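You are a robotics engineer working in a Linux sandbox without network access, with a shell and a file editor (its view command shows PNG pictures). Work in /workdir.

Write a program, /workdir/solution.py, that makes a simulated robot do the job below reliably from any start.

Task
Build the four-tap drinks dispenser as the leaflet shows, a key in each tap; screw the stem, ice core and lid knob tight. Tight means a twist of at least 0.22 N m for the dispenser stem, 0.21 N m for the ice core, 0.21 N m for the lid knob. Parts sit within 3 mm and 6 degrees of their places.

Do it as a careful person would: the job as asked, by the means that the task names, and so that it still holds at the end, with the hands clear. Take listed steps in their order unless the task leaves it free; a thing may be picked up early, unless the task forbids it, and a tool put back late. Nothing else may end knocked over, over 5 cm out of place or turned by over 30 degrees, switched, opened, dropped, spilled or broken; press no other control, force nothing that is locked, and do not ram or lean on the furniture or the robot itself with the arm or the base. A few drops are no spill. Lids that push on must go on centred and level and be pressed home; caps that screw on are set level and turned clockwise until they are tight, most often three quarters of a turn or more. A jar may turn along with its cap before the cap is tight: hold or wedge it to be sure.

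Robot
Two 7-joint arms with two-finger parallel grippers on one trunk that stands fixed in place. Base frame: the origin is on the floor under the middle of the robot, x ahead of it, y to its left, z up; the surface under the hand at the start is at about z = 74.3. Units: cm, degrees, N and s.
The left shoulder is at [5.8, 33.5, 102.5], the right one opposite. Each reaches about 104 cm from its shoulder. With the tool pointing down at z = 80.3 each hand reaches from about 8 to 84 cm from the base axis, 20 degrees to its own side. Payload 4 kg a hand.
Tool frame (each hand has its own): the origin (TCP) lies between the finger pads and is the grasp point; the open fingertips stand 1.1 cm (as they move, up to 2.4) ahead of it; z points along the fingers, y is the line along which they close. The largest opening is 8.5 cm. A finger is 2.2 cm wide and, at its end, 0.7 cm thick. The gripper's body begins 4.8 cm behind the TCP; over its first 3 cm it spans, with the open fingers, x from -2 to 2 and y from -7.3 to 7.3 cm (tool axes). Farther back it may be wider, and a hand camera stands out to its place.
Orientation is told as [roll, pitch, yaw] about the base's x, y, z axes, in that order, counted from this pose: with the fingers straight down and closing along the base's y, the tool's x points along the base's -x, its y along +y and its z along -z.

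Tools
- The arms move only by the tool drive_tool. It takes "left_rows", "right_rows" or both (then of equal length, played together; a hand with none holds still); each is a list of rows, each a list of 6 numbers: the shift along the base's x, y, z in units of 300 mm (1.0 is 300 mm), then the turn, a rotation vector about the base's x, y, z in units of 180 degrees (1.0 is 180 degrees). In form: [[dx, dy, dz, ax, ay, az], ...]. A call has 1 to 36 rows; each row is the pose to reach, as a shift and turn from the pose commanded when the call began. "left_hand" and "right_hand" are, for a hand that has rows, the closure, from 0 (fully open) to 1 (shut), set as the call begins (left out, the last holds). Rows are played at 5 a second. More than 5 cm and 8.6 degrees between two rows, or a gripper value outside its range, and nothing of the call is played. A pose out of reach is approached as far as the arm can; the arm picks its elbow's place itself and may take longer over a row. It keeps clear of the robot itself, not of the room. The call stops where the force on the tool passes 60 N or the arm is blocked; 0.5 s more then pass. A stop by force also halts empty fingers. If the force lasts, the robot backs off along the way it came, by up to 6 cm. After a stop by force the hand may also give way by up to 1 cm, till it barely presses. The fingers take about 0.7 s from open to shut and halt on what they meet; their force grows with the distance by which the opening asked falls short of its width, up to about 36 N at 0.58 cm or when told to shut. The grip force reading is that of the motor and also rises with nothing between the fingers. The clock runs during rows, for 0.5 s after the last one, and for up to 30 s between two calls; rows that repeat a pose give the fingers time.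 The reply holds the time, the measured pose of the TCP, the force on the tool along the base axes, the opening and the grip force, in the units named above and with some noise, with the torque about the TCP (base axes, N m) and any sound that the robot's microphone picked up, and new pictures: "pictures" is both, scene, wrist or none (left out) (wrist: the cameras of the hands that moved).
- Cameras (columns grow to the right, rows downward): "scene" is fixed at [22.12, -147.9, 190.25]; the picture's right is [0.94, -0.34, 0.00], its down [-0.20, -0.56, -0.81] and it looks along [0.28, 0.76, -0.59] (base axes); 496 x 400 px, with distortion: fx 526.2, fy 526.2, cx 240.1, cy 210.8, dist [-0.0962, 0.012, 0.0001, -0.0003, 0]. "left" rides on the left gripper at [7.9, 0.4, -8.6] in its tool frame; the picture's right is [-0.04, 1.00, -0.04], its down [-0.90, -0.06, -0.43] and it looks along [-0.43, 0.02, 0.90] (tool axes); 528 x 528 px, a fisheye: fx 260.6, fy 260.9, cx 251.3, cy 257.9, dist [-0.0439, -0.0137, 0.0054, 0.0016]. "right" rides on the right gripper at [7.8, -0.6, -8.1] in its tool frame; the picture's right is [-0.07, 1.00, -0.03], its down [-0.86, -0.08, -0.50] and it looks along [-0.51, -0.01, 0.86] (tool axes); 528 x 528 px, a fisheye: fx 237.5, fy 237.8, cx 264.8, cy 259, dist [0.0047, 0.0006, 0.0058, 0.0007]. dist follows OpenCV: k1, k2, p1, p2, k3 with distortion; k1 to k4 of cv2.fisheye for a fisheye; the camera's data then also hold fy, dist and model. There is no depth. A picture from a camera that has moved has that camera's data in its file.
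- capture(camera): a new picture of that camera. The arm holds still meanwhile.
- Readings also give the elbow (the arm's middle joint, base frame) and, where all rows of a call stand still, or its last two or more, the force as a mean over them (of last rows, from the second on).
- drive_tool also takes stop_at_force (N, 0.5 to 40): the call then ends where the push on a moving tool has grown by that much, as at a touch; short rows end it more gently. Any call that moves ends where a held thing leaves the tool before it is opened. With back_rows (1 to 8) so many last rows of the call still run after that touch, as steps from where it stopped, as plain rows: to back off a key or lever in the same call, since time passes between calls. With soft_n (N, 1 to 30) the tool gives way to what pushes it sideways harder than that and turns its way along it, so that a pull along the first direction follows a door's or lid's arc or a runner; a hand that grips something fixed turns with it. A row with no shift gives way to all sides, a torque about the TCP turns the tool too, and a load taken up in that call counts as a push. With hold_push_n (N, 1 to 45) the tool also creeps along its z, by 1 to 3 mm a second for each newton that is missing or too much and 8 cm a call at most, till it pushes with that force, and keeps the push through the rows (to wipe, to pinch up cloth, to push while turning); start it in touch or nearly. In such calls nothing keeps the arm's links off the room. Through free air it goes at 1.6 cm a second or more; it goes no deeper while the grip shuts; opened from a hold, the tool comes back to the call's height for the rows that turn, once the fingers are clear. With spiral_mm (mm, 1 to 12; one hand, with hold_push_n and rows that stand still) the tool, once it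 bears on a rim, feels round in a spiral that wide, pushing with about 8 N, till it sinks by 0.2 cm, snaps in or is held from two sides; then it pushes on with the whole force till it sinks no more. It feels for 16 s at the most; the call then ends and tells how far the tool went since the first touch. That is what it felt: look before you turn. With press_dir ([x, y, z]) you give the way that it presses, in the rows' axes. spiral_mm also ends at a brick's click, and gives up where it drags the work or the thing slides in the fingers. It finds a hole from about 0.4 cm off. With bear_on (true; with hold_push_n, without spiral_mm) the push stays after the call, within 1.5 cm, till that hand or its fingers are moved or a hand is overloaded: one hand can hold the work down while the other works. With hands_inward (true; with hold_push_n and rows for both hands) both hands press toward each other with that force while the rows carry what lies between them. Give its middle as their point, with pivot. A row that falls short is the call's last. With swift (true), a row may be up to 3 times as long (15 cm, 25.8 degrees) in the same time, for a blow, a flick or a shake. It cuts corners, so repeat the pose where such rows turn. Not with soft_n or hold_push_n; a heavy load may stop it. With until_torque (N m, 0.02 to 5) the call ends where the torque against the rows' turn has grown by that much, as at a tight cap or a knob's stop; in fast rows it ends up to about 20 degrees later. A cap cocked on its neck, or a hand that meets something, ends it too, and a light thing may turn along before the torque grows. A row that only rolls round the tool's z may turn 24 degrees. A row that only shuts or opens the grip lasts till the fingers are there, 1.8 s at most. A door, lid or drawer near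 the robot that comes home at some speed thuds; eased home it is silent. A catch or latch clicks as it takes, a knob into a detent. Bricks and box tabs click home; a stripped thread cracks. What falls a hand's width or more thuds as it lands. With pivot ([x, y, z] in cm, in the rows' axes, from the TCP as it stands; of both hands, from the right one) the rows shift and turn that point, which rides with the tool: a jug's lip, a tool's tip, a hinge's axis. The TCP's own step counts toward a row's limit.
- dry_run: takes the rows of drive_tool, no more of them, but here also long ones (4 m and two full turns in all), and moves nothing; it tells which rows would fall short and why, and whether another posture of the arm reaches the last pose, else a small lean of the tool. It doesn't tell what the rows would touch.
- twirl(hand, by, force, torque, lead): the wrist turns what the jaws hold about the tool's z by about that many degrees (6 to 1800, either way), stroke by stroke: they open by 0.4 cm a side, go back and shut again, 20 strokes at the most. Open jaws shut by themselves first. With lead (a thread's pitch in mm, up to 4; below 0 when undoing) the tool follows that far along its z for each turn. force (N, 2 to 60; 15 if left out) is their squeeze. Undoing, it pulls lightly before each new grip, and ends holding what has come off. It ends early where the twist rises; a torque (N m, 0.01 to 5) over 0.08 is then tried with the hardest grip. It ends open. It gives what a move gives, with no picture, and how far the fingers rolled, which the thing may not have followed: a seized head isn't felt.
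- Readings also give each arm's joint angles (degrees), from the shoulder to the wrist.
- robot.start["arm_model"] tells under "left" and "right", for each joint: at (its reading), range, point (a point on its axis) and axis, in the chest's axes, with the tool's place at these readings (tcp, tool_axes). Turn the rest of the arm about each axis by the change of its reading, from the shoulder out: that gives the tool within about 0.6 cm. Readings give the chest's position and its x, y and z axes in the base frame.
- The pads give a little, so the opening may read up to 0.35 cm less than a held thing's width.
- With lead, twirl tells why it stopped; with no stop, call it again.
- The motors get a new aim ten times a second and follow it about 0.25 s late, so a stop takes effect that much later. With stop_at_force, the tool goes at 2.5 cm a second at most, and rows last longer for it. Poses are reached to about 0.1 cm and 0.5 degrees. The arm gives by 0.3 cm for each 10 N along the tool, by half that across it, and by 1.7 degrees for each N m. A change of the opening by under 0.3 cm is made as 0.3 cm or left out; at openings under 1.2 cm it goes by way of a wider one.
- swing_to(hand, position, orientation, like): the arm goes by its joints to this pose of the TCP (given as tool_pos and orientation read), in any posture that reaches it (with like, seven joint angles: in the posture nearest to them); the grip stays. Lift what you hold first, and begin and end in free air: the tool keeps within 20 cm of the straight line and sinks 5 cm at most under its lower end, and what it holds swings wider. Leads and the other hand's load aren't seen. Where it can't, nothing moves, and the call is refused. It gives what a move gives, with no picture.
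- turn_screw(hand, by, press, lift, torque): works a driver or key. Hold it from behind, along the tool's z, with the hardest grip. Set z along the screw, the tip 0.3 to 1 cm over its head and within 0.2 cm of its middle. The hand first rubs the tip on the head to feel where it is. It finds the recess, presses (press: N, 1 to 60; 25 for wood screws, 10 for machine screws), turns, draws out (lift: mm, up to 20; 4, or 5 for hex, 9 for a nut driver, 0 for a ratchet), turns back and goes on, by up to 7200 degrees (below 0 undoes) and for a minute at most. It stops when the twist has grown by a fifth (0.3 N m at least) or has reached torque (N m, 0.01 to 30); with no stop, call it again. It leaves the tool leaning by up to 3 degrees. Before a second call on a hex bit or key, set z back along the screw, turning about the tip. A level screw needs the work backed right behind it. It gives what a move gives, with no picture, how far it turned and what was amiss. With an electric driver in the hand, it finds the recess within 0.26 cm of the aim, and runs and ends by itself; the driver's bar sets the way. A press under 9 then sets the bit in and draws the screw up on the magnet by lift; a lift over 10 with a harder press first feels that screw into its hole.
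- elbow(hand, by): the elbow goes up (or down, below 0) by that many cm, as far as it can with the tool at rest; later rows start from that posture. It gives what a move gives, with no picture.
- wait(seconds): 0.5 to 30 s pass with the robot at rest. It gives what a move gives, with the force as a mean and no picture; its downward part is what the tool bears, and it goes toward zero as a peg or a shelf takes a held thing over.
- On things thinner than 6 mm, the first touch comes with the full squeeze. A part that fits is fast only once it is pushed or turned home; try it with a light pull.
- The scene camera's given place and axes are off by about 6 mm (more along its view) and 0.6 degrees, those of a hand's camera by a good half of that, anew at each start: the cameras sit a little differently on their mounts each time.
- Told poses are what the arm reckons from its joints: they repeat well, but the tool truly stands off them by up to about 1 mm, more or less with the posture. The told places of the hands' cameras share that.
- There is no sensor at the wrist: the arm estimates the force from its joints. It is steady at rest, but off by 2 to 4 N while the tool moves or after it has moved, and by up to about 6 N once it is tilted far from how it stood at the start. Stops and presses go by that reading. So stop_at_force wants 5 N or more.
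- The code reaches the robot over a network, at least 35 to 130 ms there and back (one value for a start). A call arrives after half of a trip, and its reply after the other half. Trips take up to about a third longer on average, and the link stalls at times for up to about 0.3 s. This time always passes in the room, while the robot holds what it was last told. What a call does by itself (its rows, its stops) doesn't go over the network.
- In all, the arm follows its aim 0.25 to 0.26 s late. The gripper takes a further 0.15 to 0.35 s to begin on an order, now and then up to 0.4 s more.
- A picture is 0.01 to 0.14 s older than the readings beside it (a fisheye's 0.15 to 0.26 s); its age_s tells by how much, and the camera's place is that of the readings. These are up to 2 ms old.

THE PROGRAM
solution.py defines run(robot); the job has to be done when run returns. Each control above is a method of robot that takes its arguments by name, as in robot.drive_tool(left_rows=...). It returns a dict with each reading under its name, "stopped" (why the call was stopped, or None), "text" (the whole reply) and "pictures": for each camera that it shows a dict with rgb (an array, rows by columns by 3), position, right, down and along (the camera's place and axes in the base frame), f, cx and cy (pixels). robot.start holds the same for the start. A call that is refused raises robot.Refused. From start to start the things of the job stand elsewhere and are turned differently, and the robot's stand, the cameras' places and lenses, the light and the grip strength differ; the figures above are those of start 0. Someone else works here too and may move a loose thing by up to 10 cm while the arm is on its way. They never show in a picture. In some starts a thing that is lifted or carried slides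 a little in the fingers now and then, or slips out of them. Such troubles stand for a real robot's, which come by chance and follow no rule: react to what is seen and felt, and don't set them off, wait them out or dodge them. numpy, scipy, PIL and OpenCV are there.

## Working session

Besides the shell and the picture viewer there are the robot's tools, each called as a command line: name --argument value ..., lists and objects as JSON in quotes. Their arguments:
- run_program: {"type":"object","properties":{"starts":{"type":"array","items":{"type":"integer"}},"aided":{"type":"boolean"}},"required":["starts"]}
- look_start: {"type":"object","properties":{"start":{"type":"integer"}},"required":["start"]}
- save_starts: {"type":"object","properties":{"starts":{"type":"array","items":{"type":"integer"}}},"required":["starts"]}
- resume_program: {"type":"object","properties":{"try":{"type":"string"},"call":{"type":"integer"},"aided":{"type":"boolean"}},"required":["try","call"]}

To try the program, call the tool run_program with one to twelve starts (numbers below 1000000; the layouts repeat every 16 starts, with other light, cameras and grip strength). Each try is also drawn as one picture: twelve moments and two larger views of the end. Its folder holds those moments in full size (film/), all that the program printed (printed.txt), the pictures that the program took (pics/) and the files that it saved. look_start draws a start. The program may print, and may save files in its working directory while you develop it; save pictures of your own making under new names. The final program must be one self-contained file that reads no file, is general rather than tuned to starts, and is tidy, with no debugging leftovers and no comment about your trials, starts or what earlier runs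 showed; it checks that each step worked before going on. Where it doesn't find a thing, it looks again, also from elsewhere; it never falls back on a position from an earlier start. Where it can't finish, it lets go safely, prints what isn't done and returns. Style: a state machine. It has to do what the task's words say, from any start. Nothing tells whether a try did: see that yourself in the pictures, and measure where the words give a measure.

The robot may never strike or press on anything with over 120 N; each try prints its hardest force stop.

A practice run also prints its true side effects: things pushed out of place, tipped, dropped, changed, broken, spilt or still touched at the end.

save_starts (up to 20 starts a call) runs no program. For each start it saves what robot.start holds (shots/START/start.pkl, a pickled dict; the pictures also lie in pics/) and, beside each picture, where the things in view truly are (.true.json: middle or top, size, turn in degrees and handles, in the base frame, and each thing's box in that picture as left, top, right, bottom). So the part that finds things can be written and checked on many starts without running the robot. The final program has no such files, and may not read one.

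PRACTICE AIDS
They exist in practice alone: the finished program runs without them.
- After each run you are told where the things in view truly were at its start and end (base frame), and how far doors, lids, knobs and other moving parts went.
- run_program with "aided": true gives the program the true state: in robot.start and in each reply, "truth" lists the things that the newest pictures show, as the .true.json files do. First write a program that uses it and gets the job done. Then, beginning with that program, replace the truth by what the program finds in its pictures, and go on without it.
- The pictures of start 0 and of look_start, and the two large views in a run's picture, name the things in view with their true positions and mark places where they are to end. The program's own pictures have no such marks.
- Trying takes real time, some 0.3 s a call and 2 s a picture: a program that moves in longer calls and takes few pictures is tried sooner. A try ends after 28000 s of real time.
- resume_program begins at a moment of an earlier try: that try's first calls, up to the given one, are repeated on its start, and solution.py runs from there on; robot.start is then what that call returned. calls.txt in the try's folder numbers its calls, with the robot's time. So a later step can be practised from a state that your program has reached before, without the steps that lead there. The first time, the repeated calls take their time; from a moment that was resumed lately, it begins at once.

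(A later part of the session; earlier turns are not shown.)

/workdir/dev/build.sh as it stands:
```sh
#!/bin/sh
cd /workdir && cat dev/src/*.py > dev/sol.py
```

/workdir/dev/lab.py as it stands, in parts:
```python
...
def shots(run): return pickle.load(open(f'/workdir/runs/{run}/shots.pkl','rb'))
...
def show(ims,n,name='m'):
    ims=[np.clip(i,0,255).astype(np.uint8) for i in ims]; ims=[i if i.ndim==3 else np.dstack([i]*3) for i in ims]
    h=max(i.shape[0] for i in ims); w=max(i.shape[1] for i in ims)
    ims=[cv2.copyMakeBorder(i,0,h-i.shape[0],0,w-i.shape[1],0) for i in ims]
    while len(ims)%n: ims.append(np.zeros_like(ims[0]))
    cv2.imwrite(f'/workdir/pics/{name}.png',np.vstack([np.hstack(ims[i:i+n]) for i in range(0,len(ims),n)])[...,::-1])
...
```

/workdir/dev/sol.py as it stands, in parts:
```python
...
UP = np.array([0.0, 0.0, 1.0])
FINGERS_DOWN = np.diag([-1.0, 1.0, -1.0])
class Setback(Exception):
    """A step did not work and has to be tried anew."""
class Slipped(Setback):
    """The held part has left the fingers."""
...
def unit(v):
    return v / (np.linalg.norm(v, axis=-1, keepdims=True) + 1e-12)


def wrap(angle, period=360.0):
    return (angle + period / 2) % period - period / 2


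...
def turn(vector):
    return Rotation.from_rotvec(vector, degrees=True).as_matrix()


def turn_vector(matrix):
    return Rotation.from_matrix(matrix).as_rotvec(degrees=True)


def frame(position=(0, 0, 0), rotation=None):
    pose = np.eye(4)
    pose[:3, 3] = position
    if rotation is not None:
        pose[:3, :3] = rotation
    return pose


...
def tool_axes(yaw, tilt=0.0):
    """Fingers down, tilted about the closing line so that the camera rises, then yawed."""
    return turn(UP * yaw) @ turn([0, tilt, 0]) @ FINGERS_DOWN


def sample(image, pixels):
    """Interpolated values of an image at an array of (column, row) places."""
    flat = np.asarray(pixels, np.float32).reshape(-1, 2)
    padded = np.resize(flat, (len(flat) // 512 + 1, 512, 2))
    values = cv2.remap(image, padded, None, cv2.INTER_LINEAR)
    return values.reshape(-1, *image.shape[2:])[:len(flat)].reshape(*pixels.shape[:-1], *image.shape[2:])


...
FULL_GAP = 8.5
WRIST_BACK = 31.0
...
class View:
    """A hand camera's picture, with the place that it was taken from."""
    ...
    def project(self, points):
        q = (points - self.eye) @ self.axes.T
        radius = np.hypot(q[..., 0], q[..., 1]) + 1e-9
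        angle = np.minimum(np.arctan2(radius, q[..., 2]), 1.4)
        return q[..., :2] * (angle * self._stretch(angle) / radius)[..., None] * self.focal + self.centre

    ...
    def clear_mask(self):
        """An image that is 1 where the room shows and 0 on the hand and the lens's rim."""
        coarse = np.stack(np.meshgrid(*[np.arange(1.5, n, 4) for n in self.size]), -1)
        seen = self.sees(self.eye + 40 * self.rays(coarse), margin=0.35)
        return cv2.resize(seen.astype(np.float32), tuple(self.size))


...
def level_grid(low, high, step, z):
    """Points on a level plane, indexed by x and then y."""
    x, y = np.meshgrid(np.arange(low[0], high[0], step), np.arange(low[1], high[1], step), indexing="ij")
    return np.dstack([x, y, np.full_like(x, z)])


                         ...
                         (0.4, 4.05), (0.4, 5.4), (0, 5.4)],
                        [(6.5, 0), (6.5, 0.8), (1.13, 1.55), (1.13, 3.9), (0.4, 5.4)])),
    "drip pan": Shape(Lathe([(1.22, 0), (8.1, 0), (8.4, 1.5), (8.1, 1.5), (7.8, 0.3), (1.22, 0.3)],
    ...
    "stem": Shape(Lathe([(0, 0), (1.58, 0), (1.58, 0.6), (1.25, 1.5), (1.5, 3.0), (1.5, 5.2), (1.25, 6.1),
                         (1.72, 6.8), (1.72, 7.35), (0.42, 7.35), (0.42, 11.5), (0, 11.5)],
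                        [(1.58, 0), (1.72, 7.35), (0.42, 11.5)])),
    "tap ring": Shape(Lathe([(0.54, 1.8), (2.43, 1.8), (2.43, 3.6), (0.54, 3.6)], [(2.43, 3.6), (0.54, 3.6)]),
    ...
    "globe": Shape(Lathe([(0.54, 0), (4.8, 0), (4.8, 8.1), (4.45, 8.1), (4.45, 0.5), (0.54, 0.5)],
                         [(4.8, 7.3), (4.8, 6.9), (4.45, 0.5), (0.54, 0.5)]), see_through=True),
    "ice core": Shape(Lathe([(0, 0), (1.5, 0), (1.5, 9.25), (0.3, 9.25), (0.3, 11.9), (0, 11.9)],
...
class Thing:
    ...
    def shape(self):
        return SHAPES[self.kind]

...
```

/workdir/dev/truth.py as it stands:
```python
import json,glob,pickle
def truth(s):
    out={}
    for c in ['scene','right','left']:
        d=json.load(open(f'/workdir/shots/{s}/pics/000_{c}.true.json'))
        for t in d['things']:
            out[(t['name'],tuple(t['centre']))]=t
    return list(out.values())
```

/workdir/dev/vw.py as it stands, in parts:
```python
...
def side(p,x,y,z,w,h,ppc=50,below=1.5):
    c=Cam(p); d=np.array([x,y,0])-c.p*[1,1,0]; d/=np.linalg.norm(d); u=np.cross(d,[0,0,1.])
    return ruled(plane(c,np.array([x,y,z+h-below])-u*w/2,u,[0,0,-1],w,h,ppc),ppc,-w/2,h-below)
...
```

View /workdir/pics/m.png

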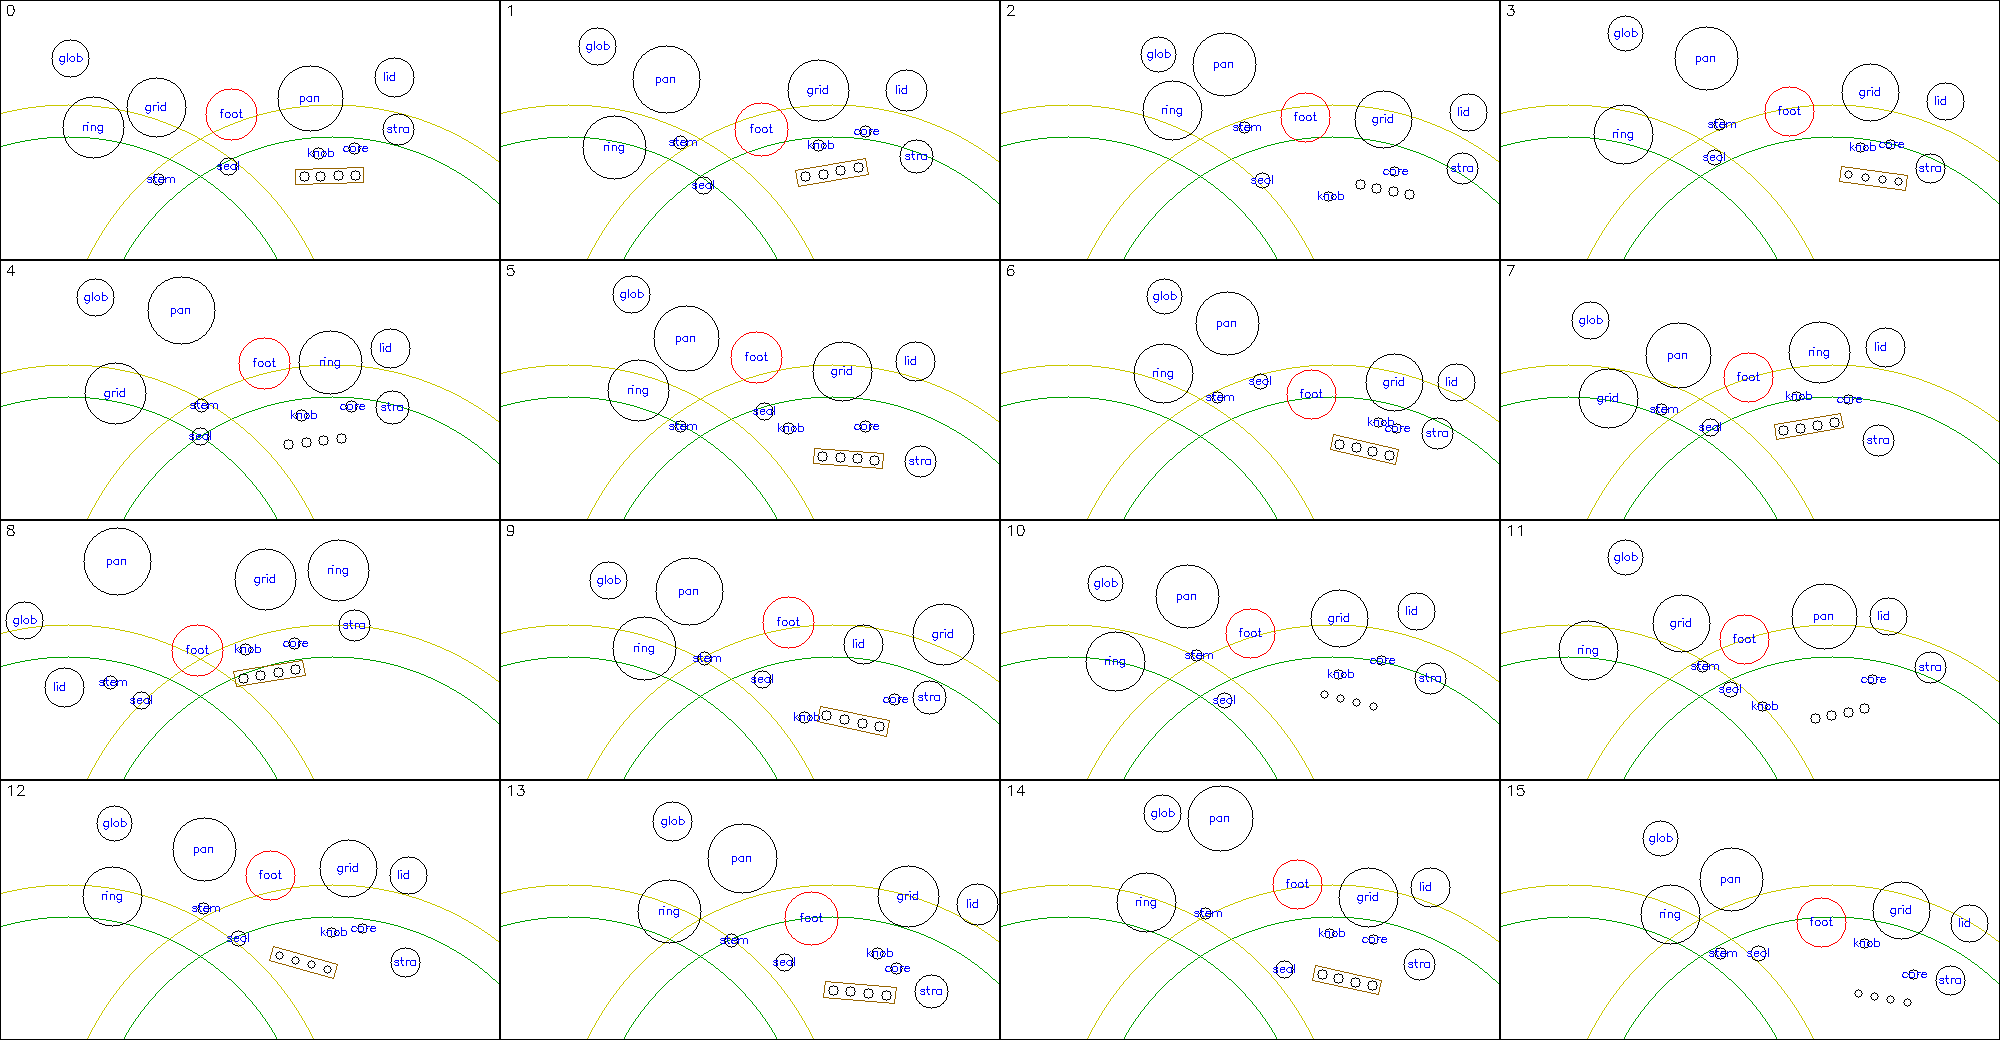

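```bash
cd /workdir
python - <<'E'
import re
p='/workdir/dev/src/30_shapes.py'; s=open(p).read()
s=s.replace("[(6.5, 0), (6.5, 0.8), (1.13, 1.55), (1.13, 3.9), (0.4, 5.4)]","[(6.5, 0), (6.5, 0.8), (1.13, 1.55), (0.95, 4.05), (0.4, 5.4)]")
s=s.replace("(1.72, 6.8), (1.72, 7.35)","(1.68, 6.8), (1.68, 7.35)").replace("[(1.58, 0), (1.72, 7.35)","[(1.58, 0), (1.68, 7.35)")
s=s.replace("[(4.8, 7.3), (4.8, 6.9)","[(4.8, 7.55), (4.8, 7.15)")
open(p,'w').write(s)
E
cat > dev/src/60_arms.py <<'E'
# ---------------------------------------------------------------- the arms

UPPER_ARM, FOREARM = 42.1, 31.4
EASY_REACH, FULL_REACH = 69.0, 72.0
ROW_SHIFT, ROW_TURN, ROW_ROLL, ROWS_A_CALL = 4.4, 7.8, 22.0, 36


def yaw_and_tilt(pose):
    """A tool pose's yaw, and the level rotation vector by which it is tilted before that."""
    rotation = pose[:3, :3] @ FINGERS_DOWN
    yaw = math.degrees(math.atan2(rotation[1, 0] - rotation[0, 1], rotation[0, 0] + rotation[1, 1]))
    return yaw, turn_vector(turn(-UP * yaw) @ rotation)


def wrist_of(poses):
    return poses[..., :3, 3] - WRIST_BACK * poses[..., :3, 2]


def between(start, goal, shares, spin=None):
    """Poses on the way from start to goal: the wrist goes straight and a held part stays upright."""
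    (yaw, tilt), (end_yaw, end_tilt) = yaw_and_tilt(start), yaw_and_tilt(goal)
    spin = wrap(end_yaw - yaw) if spin is None else spin
    shares = np.asarray(shares, float)[:, None]
    poses = np.tile(np.eye(4), (len(shares), 1, 1))
    poses[:, :3, :3] = turn(UP * (yaw + spin * shares)) @ turn(tilt + (end_tilt - tilt) * shares) @ FINGERS_DOWN
    poses[:, :3, 3] = wrist_of(start) + (wrist_of(goal) - wrist_of(start)) * shares + WRIST_BACK * poses[:, :3, 2]
    poses[:, 2, 3] = start[2, 3] + (goal[2, 3] - start[2, 3]) * shares[:, 0]
    return poses


def eased(start, goal, spin=None):
    """Rows' poses from start to goal that gather speed and lose it again."""
    probe = between(start, goal, np.linspace(0, 1, 13), spin)
    shift = np.linalg.norm(np.diff(probe[:, :3, 3], axis=0), axis=1).max()
    angle = np.linalg.norm(turn_vector(probe[1:, :3, :3] @ probe[:-1, :3, :3].transpose(0, 2, 1)), axis=1).max()
    length, speeds = 12 * max(shift / ROW_SHIFT, angle / ROW_TURN), []
    while sum(speeds) < length - 0.002:
        count = len(speeds) + 1
        speeds = [min(1.0, 0.22 + 0.39 * min(k, count - 1 - k)) for k in range(count)]
    return list(between(start, goal, np.cumsum(speeds) / sum(speeds), spin)) if speeds else []


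class Body:
    """The robot, with its latest readings."""

    def __init__(self, robot):
        self.robot, self.reply = robot, robot.start
        self.arms = [Arm(self, "left"), Arm(self, "right")]

    def call(self, control, **arguments):
        try:
            self.reply = getattr(self.robot, control)(**arguments)
        except self.robot.Refused as refusal:
            raise Setback(f"{control} was refused: {refusal}") from refusal
        if "left the tool" in (self.reply["stopped"] or ""):
            raise Slipped("the part slipped out of the fingers")
        return self.reply["stopped"]

    def play(self, paths, pictures="none", **options):
        """Take arms through lists of poses, together. Returns why they stopped early, if they did."""
        count = max(len(path) for path in paths.values())
        paths = {arm: [arm.pose, *path] + [path[-1]] * (count - len(path)) for arm, path in paths.items()}
        for first in range(0, count, ROWS_A_CALL):
            for arm, path in paths.items():
                base, *poses = path[first:first + ROWS_A_CALL + 1]
                options[f"{arm.side}_hand"] = arm.closure
                options[f"{arm.side}_rows"] = [np.r_[(pose - base)[:3, 3] / 30,
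                                                     turn_vector(pose[:3, :3] @ base[:3, :3].T) / 180].tolist()
                                               for pose in poses]
            stopped = self.call("drive_tool", pictures=pictures if first + ROWS_A_CALL >= count else "none", **options)
            if stopped:
                return stopped
        return None


class Arm:
    """One arm with its gripper and camera."""

    def __init__(self, body, side):
        self.body, self.side = body, side
        self.outward = 1 if side == "left" else -1
        self.shoulder = np.add(body.reply["chest position"], body.reply["arm_model"][side]["point"][1])
        self.mount = np.zeros(6)
        self.closure = 0.0
        self.last_view = None

    def read(self, name):
        return np.array(self.body.reply[f"{self.side}_{name}"], float)

    @property
    def pose(self):
        rotation = Rotation.from_euler("xyz", self.read("orientation"), degrees=True).as_matrix()
        return frame(self.read("tool_pos"), rotation @ FINGERS_DOWN)

    @property
    def gap(self):
        return round(float(np.clip(self.read("finger_gap"), 0, FULL_GAP)), 2)

    @property
    def roll(self):
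        """How far the last joint stands from its middle, anticlockwise as seen from above."""
        return -self.outward * self.read("joint angles")[6]

    def ask_gap(self, gap):
        self.closure = float(np.clip(1 - gap / FULL_GAP, 0, 1))

    def posture(self, poses):
        """With the elbow up: the wrist's distance, the forearm's direction, and the wrist's bend and roll."""
        span = wrist_of(poses) - self.shoulder
        reach = np.linalg.norm(span, axis=-1)
        cosine = (FOREARM ** 2 + reach ** 2 - UPPER_ARM ** 2) / (2 * FOREARM * reach)
        slope = np.arcsin(span[..., 2] / reach) - np.arccos(np.clip(cosine, -1, 1))
        forearm = unit(span * [1, 1, 0]) * np.cos(slope)[..., None] + UP * np.sin(slope)[..., None]
        bend = np.degrees(np.arccos(np.clip((forearm * poses[..., :3, 2]).sum(-1), -1, 1)))
        roll = np.degrees(np.arctan2(poses[..., 1, 0], poses[..., 0, 0]) - np.arctan2(span[..., 1], span[..., 0]))
        return reach, forearm, bend, wrap(roll + 12 * self.outward)

    def spin_to(self, goal):
        """The change of yaw to the goal that stays within the wrist's range."""
        joints = self.read("joint angles")
        roll = self.roll - self.outward * joints[4] * math.cos(math.radians(joints[5]))
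        rough = self.posture(goal)[3] - roll
        return rough + wrap(yaw_and_tilt(goal)[0] - yaw_and_tilt(self.pose)[0] - rough)

    def follow(self, path, **options):
        return self.body.play({self: path}, **options)

    def view(self):
        """The picture that came with the latest call."""
        self.last_view = View(self.body.reply["pictures"][self.side], self.side, self.pose, self.gap, self.mount)
        return self.last_view


E
cat > dev/x_survey.py <<'E'
import pickle
SURVEY = [((50, 30, 104, 170, 28), (50, -22, 104, 190, 28)),
          ((76, 30, 103, 180, 28), (74, -26, 104, 180, 28)),
          ((74, 2, 103, 165, 30), (74, -56, 104, 170, 28)),
          ((54, 0, 102, 160, 20), (52, -54, 102, 170, 20)),
          ((60, 12, 98, 60, 0), (60, -40, 98, 70, 0)),
          ((62, 24, 96, 170, 0), (62, -28, 96, 190, 0)),
          ((60, 16, 98, 280, 0), (60, -22, 98, 310, 0))]
HOME={"left":[-19,2,-20,112,-6,38,12],"right":[-16,5,-34,111,10,38,-14]}
def run(robot):
    body=Body(robot); log=open('log.txt','w'); shots=[]
    P=lambda v: frame(v[:3],tool_axes(*v[3:]))
    for arm,v in zip(body.arms,SURVEY[0]):
        print(arm.side,arm.read('tool_pos'),arm.read('joint angles'),file=log)
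        arm.ask_gap(0)
        print(body.call('swing_to',hand=arm.side,position=list(v[:3]),orientation=[0,v[4],wrap(v[3])],like=HOME[arm.side]),body.reply['time_s'],file=log)
    for pair in SURVEY:
        st=body.play({arm:eased(arm.pose,P(v),arm.spin_to(P(v)))+[P(v)]*2 for arm,v in zip(body.arms,pair)},pictures='wrist')
        for arm,v in zip(body.arms,pair):
            r,_,b,ro=arm.posture(arm.pose)
            print(arm.side[0],body.reply['time_s'],np.round(arm.pose[:3,3]-v[:3],2),np.round(arm.read('joint angles')).astype(int),'model',round(r),round(b),round(ro),st or '',file=log)
            shots.append(dict(side=arm.side,picture=dict(body.reply['pictures'][arm.side]),tool=arm.pose,gap=arm.gap,truth=body.reply.get('truth')))
    print(body.reply['text'],body.reply.keys(),file=log)
    r=robot.capture(camera='scene'); print(r.keys(),file=log)
    pickle.dump(shots,open('shots.pkl','wb')); log.close()
E
./dev/build.sh && cat dev/sol.py dev/x_survey.py > solution.py
```

```text
(no output)
```

run_program --starts '[6,8]' --aided true

```text
start 6: the program ran to its end; ended at 38 s after 10 calls; force stops 0; side effects: none; picture: runs/013_start6/film.png
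truly, at the start (base frame, cm): dispenser foot middle [66.3, -27.9, 76.8], turned -64.0 degrees; drip pan middle [84.1, -6.8, 74.9], turned -109.0 degrees; drip grid middle [69.3, -48.7, 75.2], turned -86.0 degrees; tap ring middle [71.7, 9.2, 75.9], turned -48.0 degrees; tap key middle [54.0, -34.9, 76.3], turned -80.0 degrees; tap key middle [53.1, -39.0, 76.3], turned -136.0 degrees; tap key middle [52.1, -43.1, 76.3], turned -77.0 degrees; tap key middle [51.2, -47.3, 76.3], turned -49.0 degrees; rubber seal middle [69.6, -15.0, 75.5], turned -106.0 degrees; glass globe middle [90.9, 9.0, 78.1], turned -75.0 degrees; strainer ring middle [56.6, -59.4, 74.9], turned -81.0 degrees; dispenser lid middle [69.3, -64.1, 75.9], turned -85.0 degrees; dispenser stem middle [65.7, -4.3, 79.8], turned -109.0 degrees; ice core middle [57.8, -49.1, 80.0], turned -106.0 degrees; lid knob middle [59.4, -44.6, 75.6], turned -134.0 degrees; key block middle [52.6, -41.1, 75.0], turned -103.0 degrees
truly, at the end (base frame, cm): dispenser foot middle [66.3, -27.9, 76.8], turned -64.0 degrees; drip pan middle [84.1, -6.8, 74.9], turned -109.0 degrees; drip grid middle [69.3, -48.7, 75.2], turned -86.0 degrees; tap ring middle [71.7, 9.2, 75.9], turned -48.0 degrees; tap key middle [54.0, -34.9, 76.3], turned -80.0 degrees; tap key middle [53.1, -39.0, 76.3], turned -136.0 degrees; tap key middle [52.1, -43.1, 76.3], turned -77.0 degrees; tap key middle [51.2, -47.3, 76.3], turned -49.0 degrees; rubber seal middle [69.6, -15.0, 75.5], turned -106.0 degrees; glass globe middle [90.9, 9.0, 78.1], turned -75.0 degrees; strainer ring middle [56.6, -59.4, 74.9], turned -81.0 degrees; dispenser lid middle [69.3, -64.1, 75.9], turned -85.0 degrees; dispenser stem middle [65.7, -4.3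, 79.8], turned -109.0 degrees; ice core middle [57.8, -49.1, 80.0], turned -106.0 degrees; lid knob middle [59.4, -44.6, 75.6], turned -134.0 degrees; seal rest middle [69.3, -14.9, 74.7], turned -94.0 degrees

start 8: the program ran to its end; ended at 40 s after 10 calls; force stops 0; side effects: none; picture: runs/013_start8/film.png
truly, at the start (base frame, cm): dispenser foot middle [67.3, 0.7, 76.0], turned -98.0 degrees; drip pan middle [89.7, 20.7, 74.0], turned -83.0 degrees; drip grid middle [85.1, -16.3, 74.4], turned -54.0 degrees; tap ring middle [87.5, -34.6, 75.1], turned -16.0 degrees; tap key middle [60.5, -10.9, 75.5], turned -159.0 degrees; tap key middle [61.2, -15.2, 75.5], turned -59.0 degrees; tap key middle [61.9, -19.6, 75.5], turned 23.0 degrees; tap key middle [62.6, -23.9, 75.5], turned -173.0 degrees; rubber seal middle [54.9, 14.7, 74.6], turned 91.0 degrees; glass globe middle [75.0, 43.8, 77.4], turned -77.0 degrees; strainer ring middle [73.6, -38.6, 74.0], turned -77.0 degrees; dispenser lid middle [58.1, 33.9, 75.1], turned -52.0 degrees; dispenser stem middle [59.5, 22.3, 79.2], turned -86.0 degrees; ice core middle [69.2, -23.6, 79.3], turned -96.0 degrees; lid knob middle [67.6, -11.3, 74.8], turned -75.0 degrees; key block middle [61.6, -17.4, 74.1], turned -81.0 degrees
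truly, at the end (base frame, cm): dispenser foot middle [67.3, 0.7, 76.0], turned -98.0 degrees; drip pan middle [89.7, 20.7, 74.0], turned -83.0 degrees; drip grid middle [85.1, -16.3, 74.4], turned -54.0 degrees; tap ring middle [87.5, -34.6, 75.1], turned -16.0 degrees; tap key middle [60.5, -10.9, 75.5], turned -159.0 degrees; tap key middle [61.2, -15.2, 75.5], turned -59.0 degrees; tap key middle [61.9, -19.6, 75.5], turned 23.0 degrees; tap key middle [62.6, -23.9, 75.5], turned -173.0 degrees; rubber seal middle [54.9, 14.7, 74.6], turned 91.0 degrees; glass globe middle [75.0, 43.8, 77.4], turned -77.0 degrees; strainer ring middle [73.6, -38.6, 74.0], turned -77.0 degrees; dispenser lid middle [58.1, 33.9, 75.1], turned -52.0 degrees; dispenser stem middle [59.5, 22.3, 79.2], turned -86.0 degrees; ice core middle [69.2, -23.6, 79.3], turned -96.0 degrees; lid knob middle [67.6, -11.3, 74.8], turned -75.0 degrees; key block middle [61.6, -17.4, 74.1], turned -81.0 degrees
```

```bash
cd /workdir && ls runs | tail -3; cat runs/013_start6/log.txt; head -18 runs/013_start8/log.txt
```

```text
012_start7
013_start6
013_start8
left [ 37.3    4.26 103.51] [ 30.9  17.9 -15.8  87.9   4.9  75.1 133.1]
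None 6.9
right [ 49.35 -38.68 101.07] [  34.7   28.9   65.8   91.   -26.8   77.6 -145.6]
None 14.3
l 16.0 [-0.02  0.04  0.03] [ -9   2  -9 113  -7  38  14] model 41 38 4 
r 16.0 [-0.02 -0.06  0.  ] [-11   5 -29 110   9  38 -13] model 42 38 -19 
l 18.8 [ 0.05 -0.04 -0.05] [ 2 36 -2 65  4 51 -5] model 62 51 15 
r 18.8 [-0.03  0.03 -0.03] [ -5  35 -22  68  22  52 -20] model 61 50 -20 
l 21.8 [0.   0.01 0.  ] [ 26  42  -3  55  10  54 -16] model 65 54 25 
r 21.8 [ 0.04 -0.01  0.03] [-32  41 -24  58  15  56   2] model 64 55 -1 
l 24.3 [-0.01  0.02  0.02] [ 34  26  -4  82  10  54 -23] model 56 54 31 
r 24.3 [-0.01  0.01  0.01] [-51  18 -30  96   6  48  11] model 49 48 6 
l 28.5 [-0.02  0.01  0.01] [  8  43 -29  60  19  81  87] model 64 79 -86 
r 28.5 [ 0.03  0.05 -0.04] [ -11   35   -7   70    4   75 -105] model 60 75 -115 
l 33.1 [-0.02  0.01  0.  ] [ 7 39 -3 66  2 75  0] model 62 74 11 
r 33.1 [-0.04 -0.01  0.01] [-12  43 -34  67  23  77 -11] model 61 74 -8 
l 37.7 [ 0.03  0.02 -0.02] [  28   39   22   65  -14   79 -108] model 62 77 130 
r 37.7 [-0.02 -0.03 -0.01] [-15  48 -61  67  41  86  91] model 61 76 106 
time_s: 37.7
left_tool_pos: [60.03, 16.02, 97.98]
left_orientation: [0.1, 0.0, -80.2]
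left_ft_force: [-2.3, 0.1, 3.2]
left_mean force: [-2.39, 0.01, 3.19]
left_ft_torque: [0.09, -0.31, -0.1]
left_finger_gap: 0.0
left_grasp_force: 19.1
left_joint angles: [28.5, 38.6, 22.4, 65.1, -14.0, 78.7, -107.7]
left_elbow: [29.52, 20.92, 135.19]
right_tool_pos: [59.98, -22.03, 97.99]
right_orientation: [0.0, 0.1, -50.0]
right_ft_force: [-0.4, -0.6, -1.2]
right_mean force: [-0.39, -0.65, -1.15]
right_ft_torque: [0.16, -0.14, 0.09]
right_finger_gap: 0.0
right_grasp_force: 30.5
right_joint angles: [-15.3, 48.5, -61.2, 66.9, 41.1, 85.9, 91.4]
right_elbow: [35.79, -42.1, 130.78]
left joints allow a turn about the tool's z of: [320.0, -80.0]
right joints allow a turn about the tool's z of: [300.0, -90.0]
chest position: [-0.0, 0.01, 102.48]
chest axes: [[1.0, 0.0, 0.0], [0.0, 1.0, 0.0], [0.0, 0.0, 1.0]] dict_keys(['stopped', 'text', 'time_s', 'left_tool_pos', 'left_orientation', 'left_ft_force', 'left_mean force', 'left_ft_torque', 'left_finger_gap', 'left_grasp_force', 'left_joint angles', 'left_elbow', 'right_tool_pos', 'right_orientation', 'right_ft_force', 'right_mean force', 'right_ft_torque', 'right_finger_gap', 'right_grasp_force', 'right_joint angles', 'right_elbow', "left joints allow a turn about the tool's z of", "right joints allow a turn about the tool's z of", 'chest position', 'chest axes', 'truth', 'pictures'])
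dict_keys(['stopped', 'text', 'taken', 'truth', 'pictures'])
left [ 42.9   16.5  107.75] [ -1.7  15.8 -34.4  85.1   9.   81.8 147.1]
None 7.5
right [ 51.99 -15.78 103.01] [ -2.2  30.8 -38.9  75.   19.   80.7 144.2]
None 16.3
l 18.0 [-0.01  0.02  0.02] [-12   2 -14 113  -6  38  13] model 41 38 4 
r 18.0 [0.03 0.07 0.  ] [-13   5 -31 111  10  38 -14] model 42 38 -19 
l 20.9 [ 0.01 -0.06 -0.08] [ -2  37 -10  65  10  51  -9] model 62 51 16 
r 20.9 [-0.07 -0.04  0.02] [ -5  35 -23  68  23  53 -20] model 61 51 -20 
l 24.0 [-0.02  0.02  0.04] [ 23  43  -9  55  16  54 -19] model 66 54 24 
r 24.0 [ 0.02 -0.02  0.01] [-32  41 -25  58  15  56   2] model 64 55 -2 
l 26.6 [0.06 0.04 0.04] [ 29  26 -14  82  15  55 -27] model 56 54 30 
r 26.6 [-0.02  0.03 -0.03] [-52  18 -32  96   6  48  10] model 49 49 5 
l 30.9 [-0.04 -0.06 -0.01] [  5  44 -37  60  25  82  83] model 64 79 -86 
r 30.9 [ 0.03  0.03 -0.02] [ -11   35   -6   69    3   76 -105] model 61 76 -115 
l 35.6 [ 0.01  0.04 -0.05] [  2  40 -12  66   8  75  -4] model 62 75 11 
r 35.6 [-0.05 -0.02  0.09] [-12  42 -34  67  23  77 -10] model 61 74 -8 
l 40.2 [ 0.01 -0.06  0.02] [  24   38   14   64   -9   79 -111] model 63 78 130 
r 40.2 [ 0.04 -0.03 -0.03] [-15  49 -61  67  41  86  92] model 61 76 106 
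```

```bash
cd /workdir/dev && cat > t_ortho.py <<'E'
from lab import *
import time
ims=[]
for run in ['013_start6','013_start8']+[f'012_start{s}' for s in (0,1,2,3,4,5,7)]:
    V=[view(x) for x in shots(run)]; t0=time.time()
    g=level_grid((36,-85),(112,62),0.25,75.0); acc=np.zeros(g.shape); W=np.zeros(g.shape[:2])
    for v in V:
        px=v.project(g); w=sample(v.clear_mask(),px)/np.linalg.norm(g-v.eye,axis=-1)**8
        acc+=sample(v.rgb,px)*w[...,None]; W+=w
    ims.append((acc/(W[...,None]+1e-30))[::-1,::-1]); print(time.time()-t0)
show(ims,3)
E
python t_ortho.py
```

```text
0.4217667579650879
0.365201473236084
0.21242666244506836
0.21287894248962402
0.2247610092163086
0.21500897407531738
0.20432829856872559
0.22397661209106445
0.21509957313537598
```

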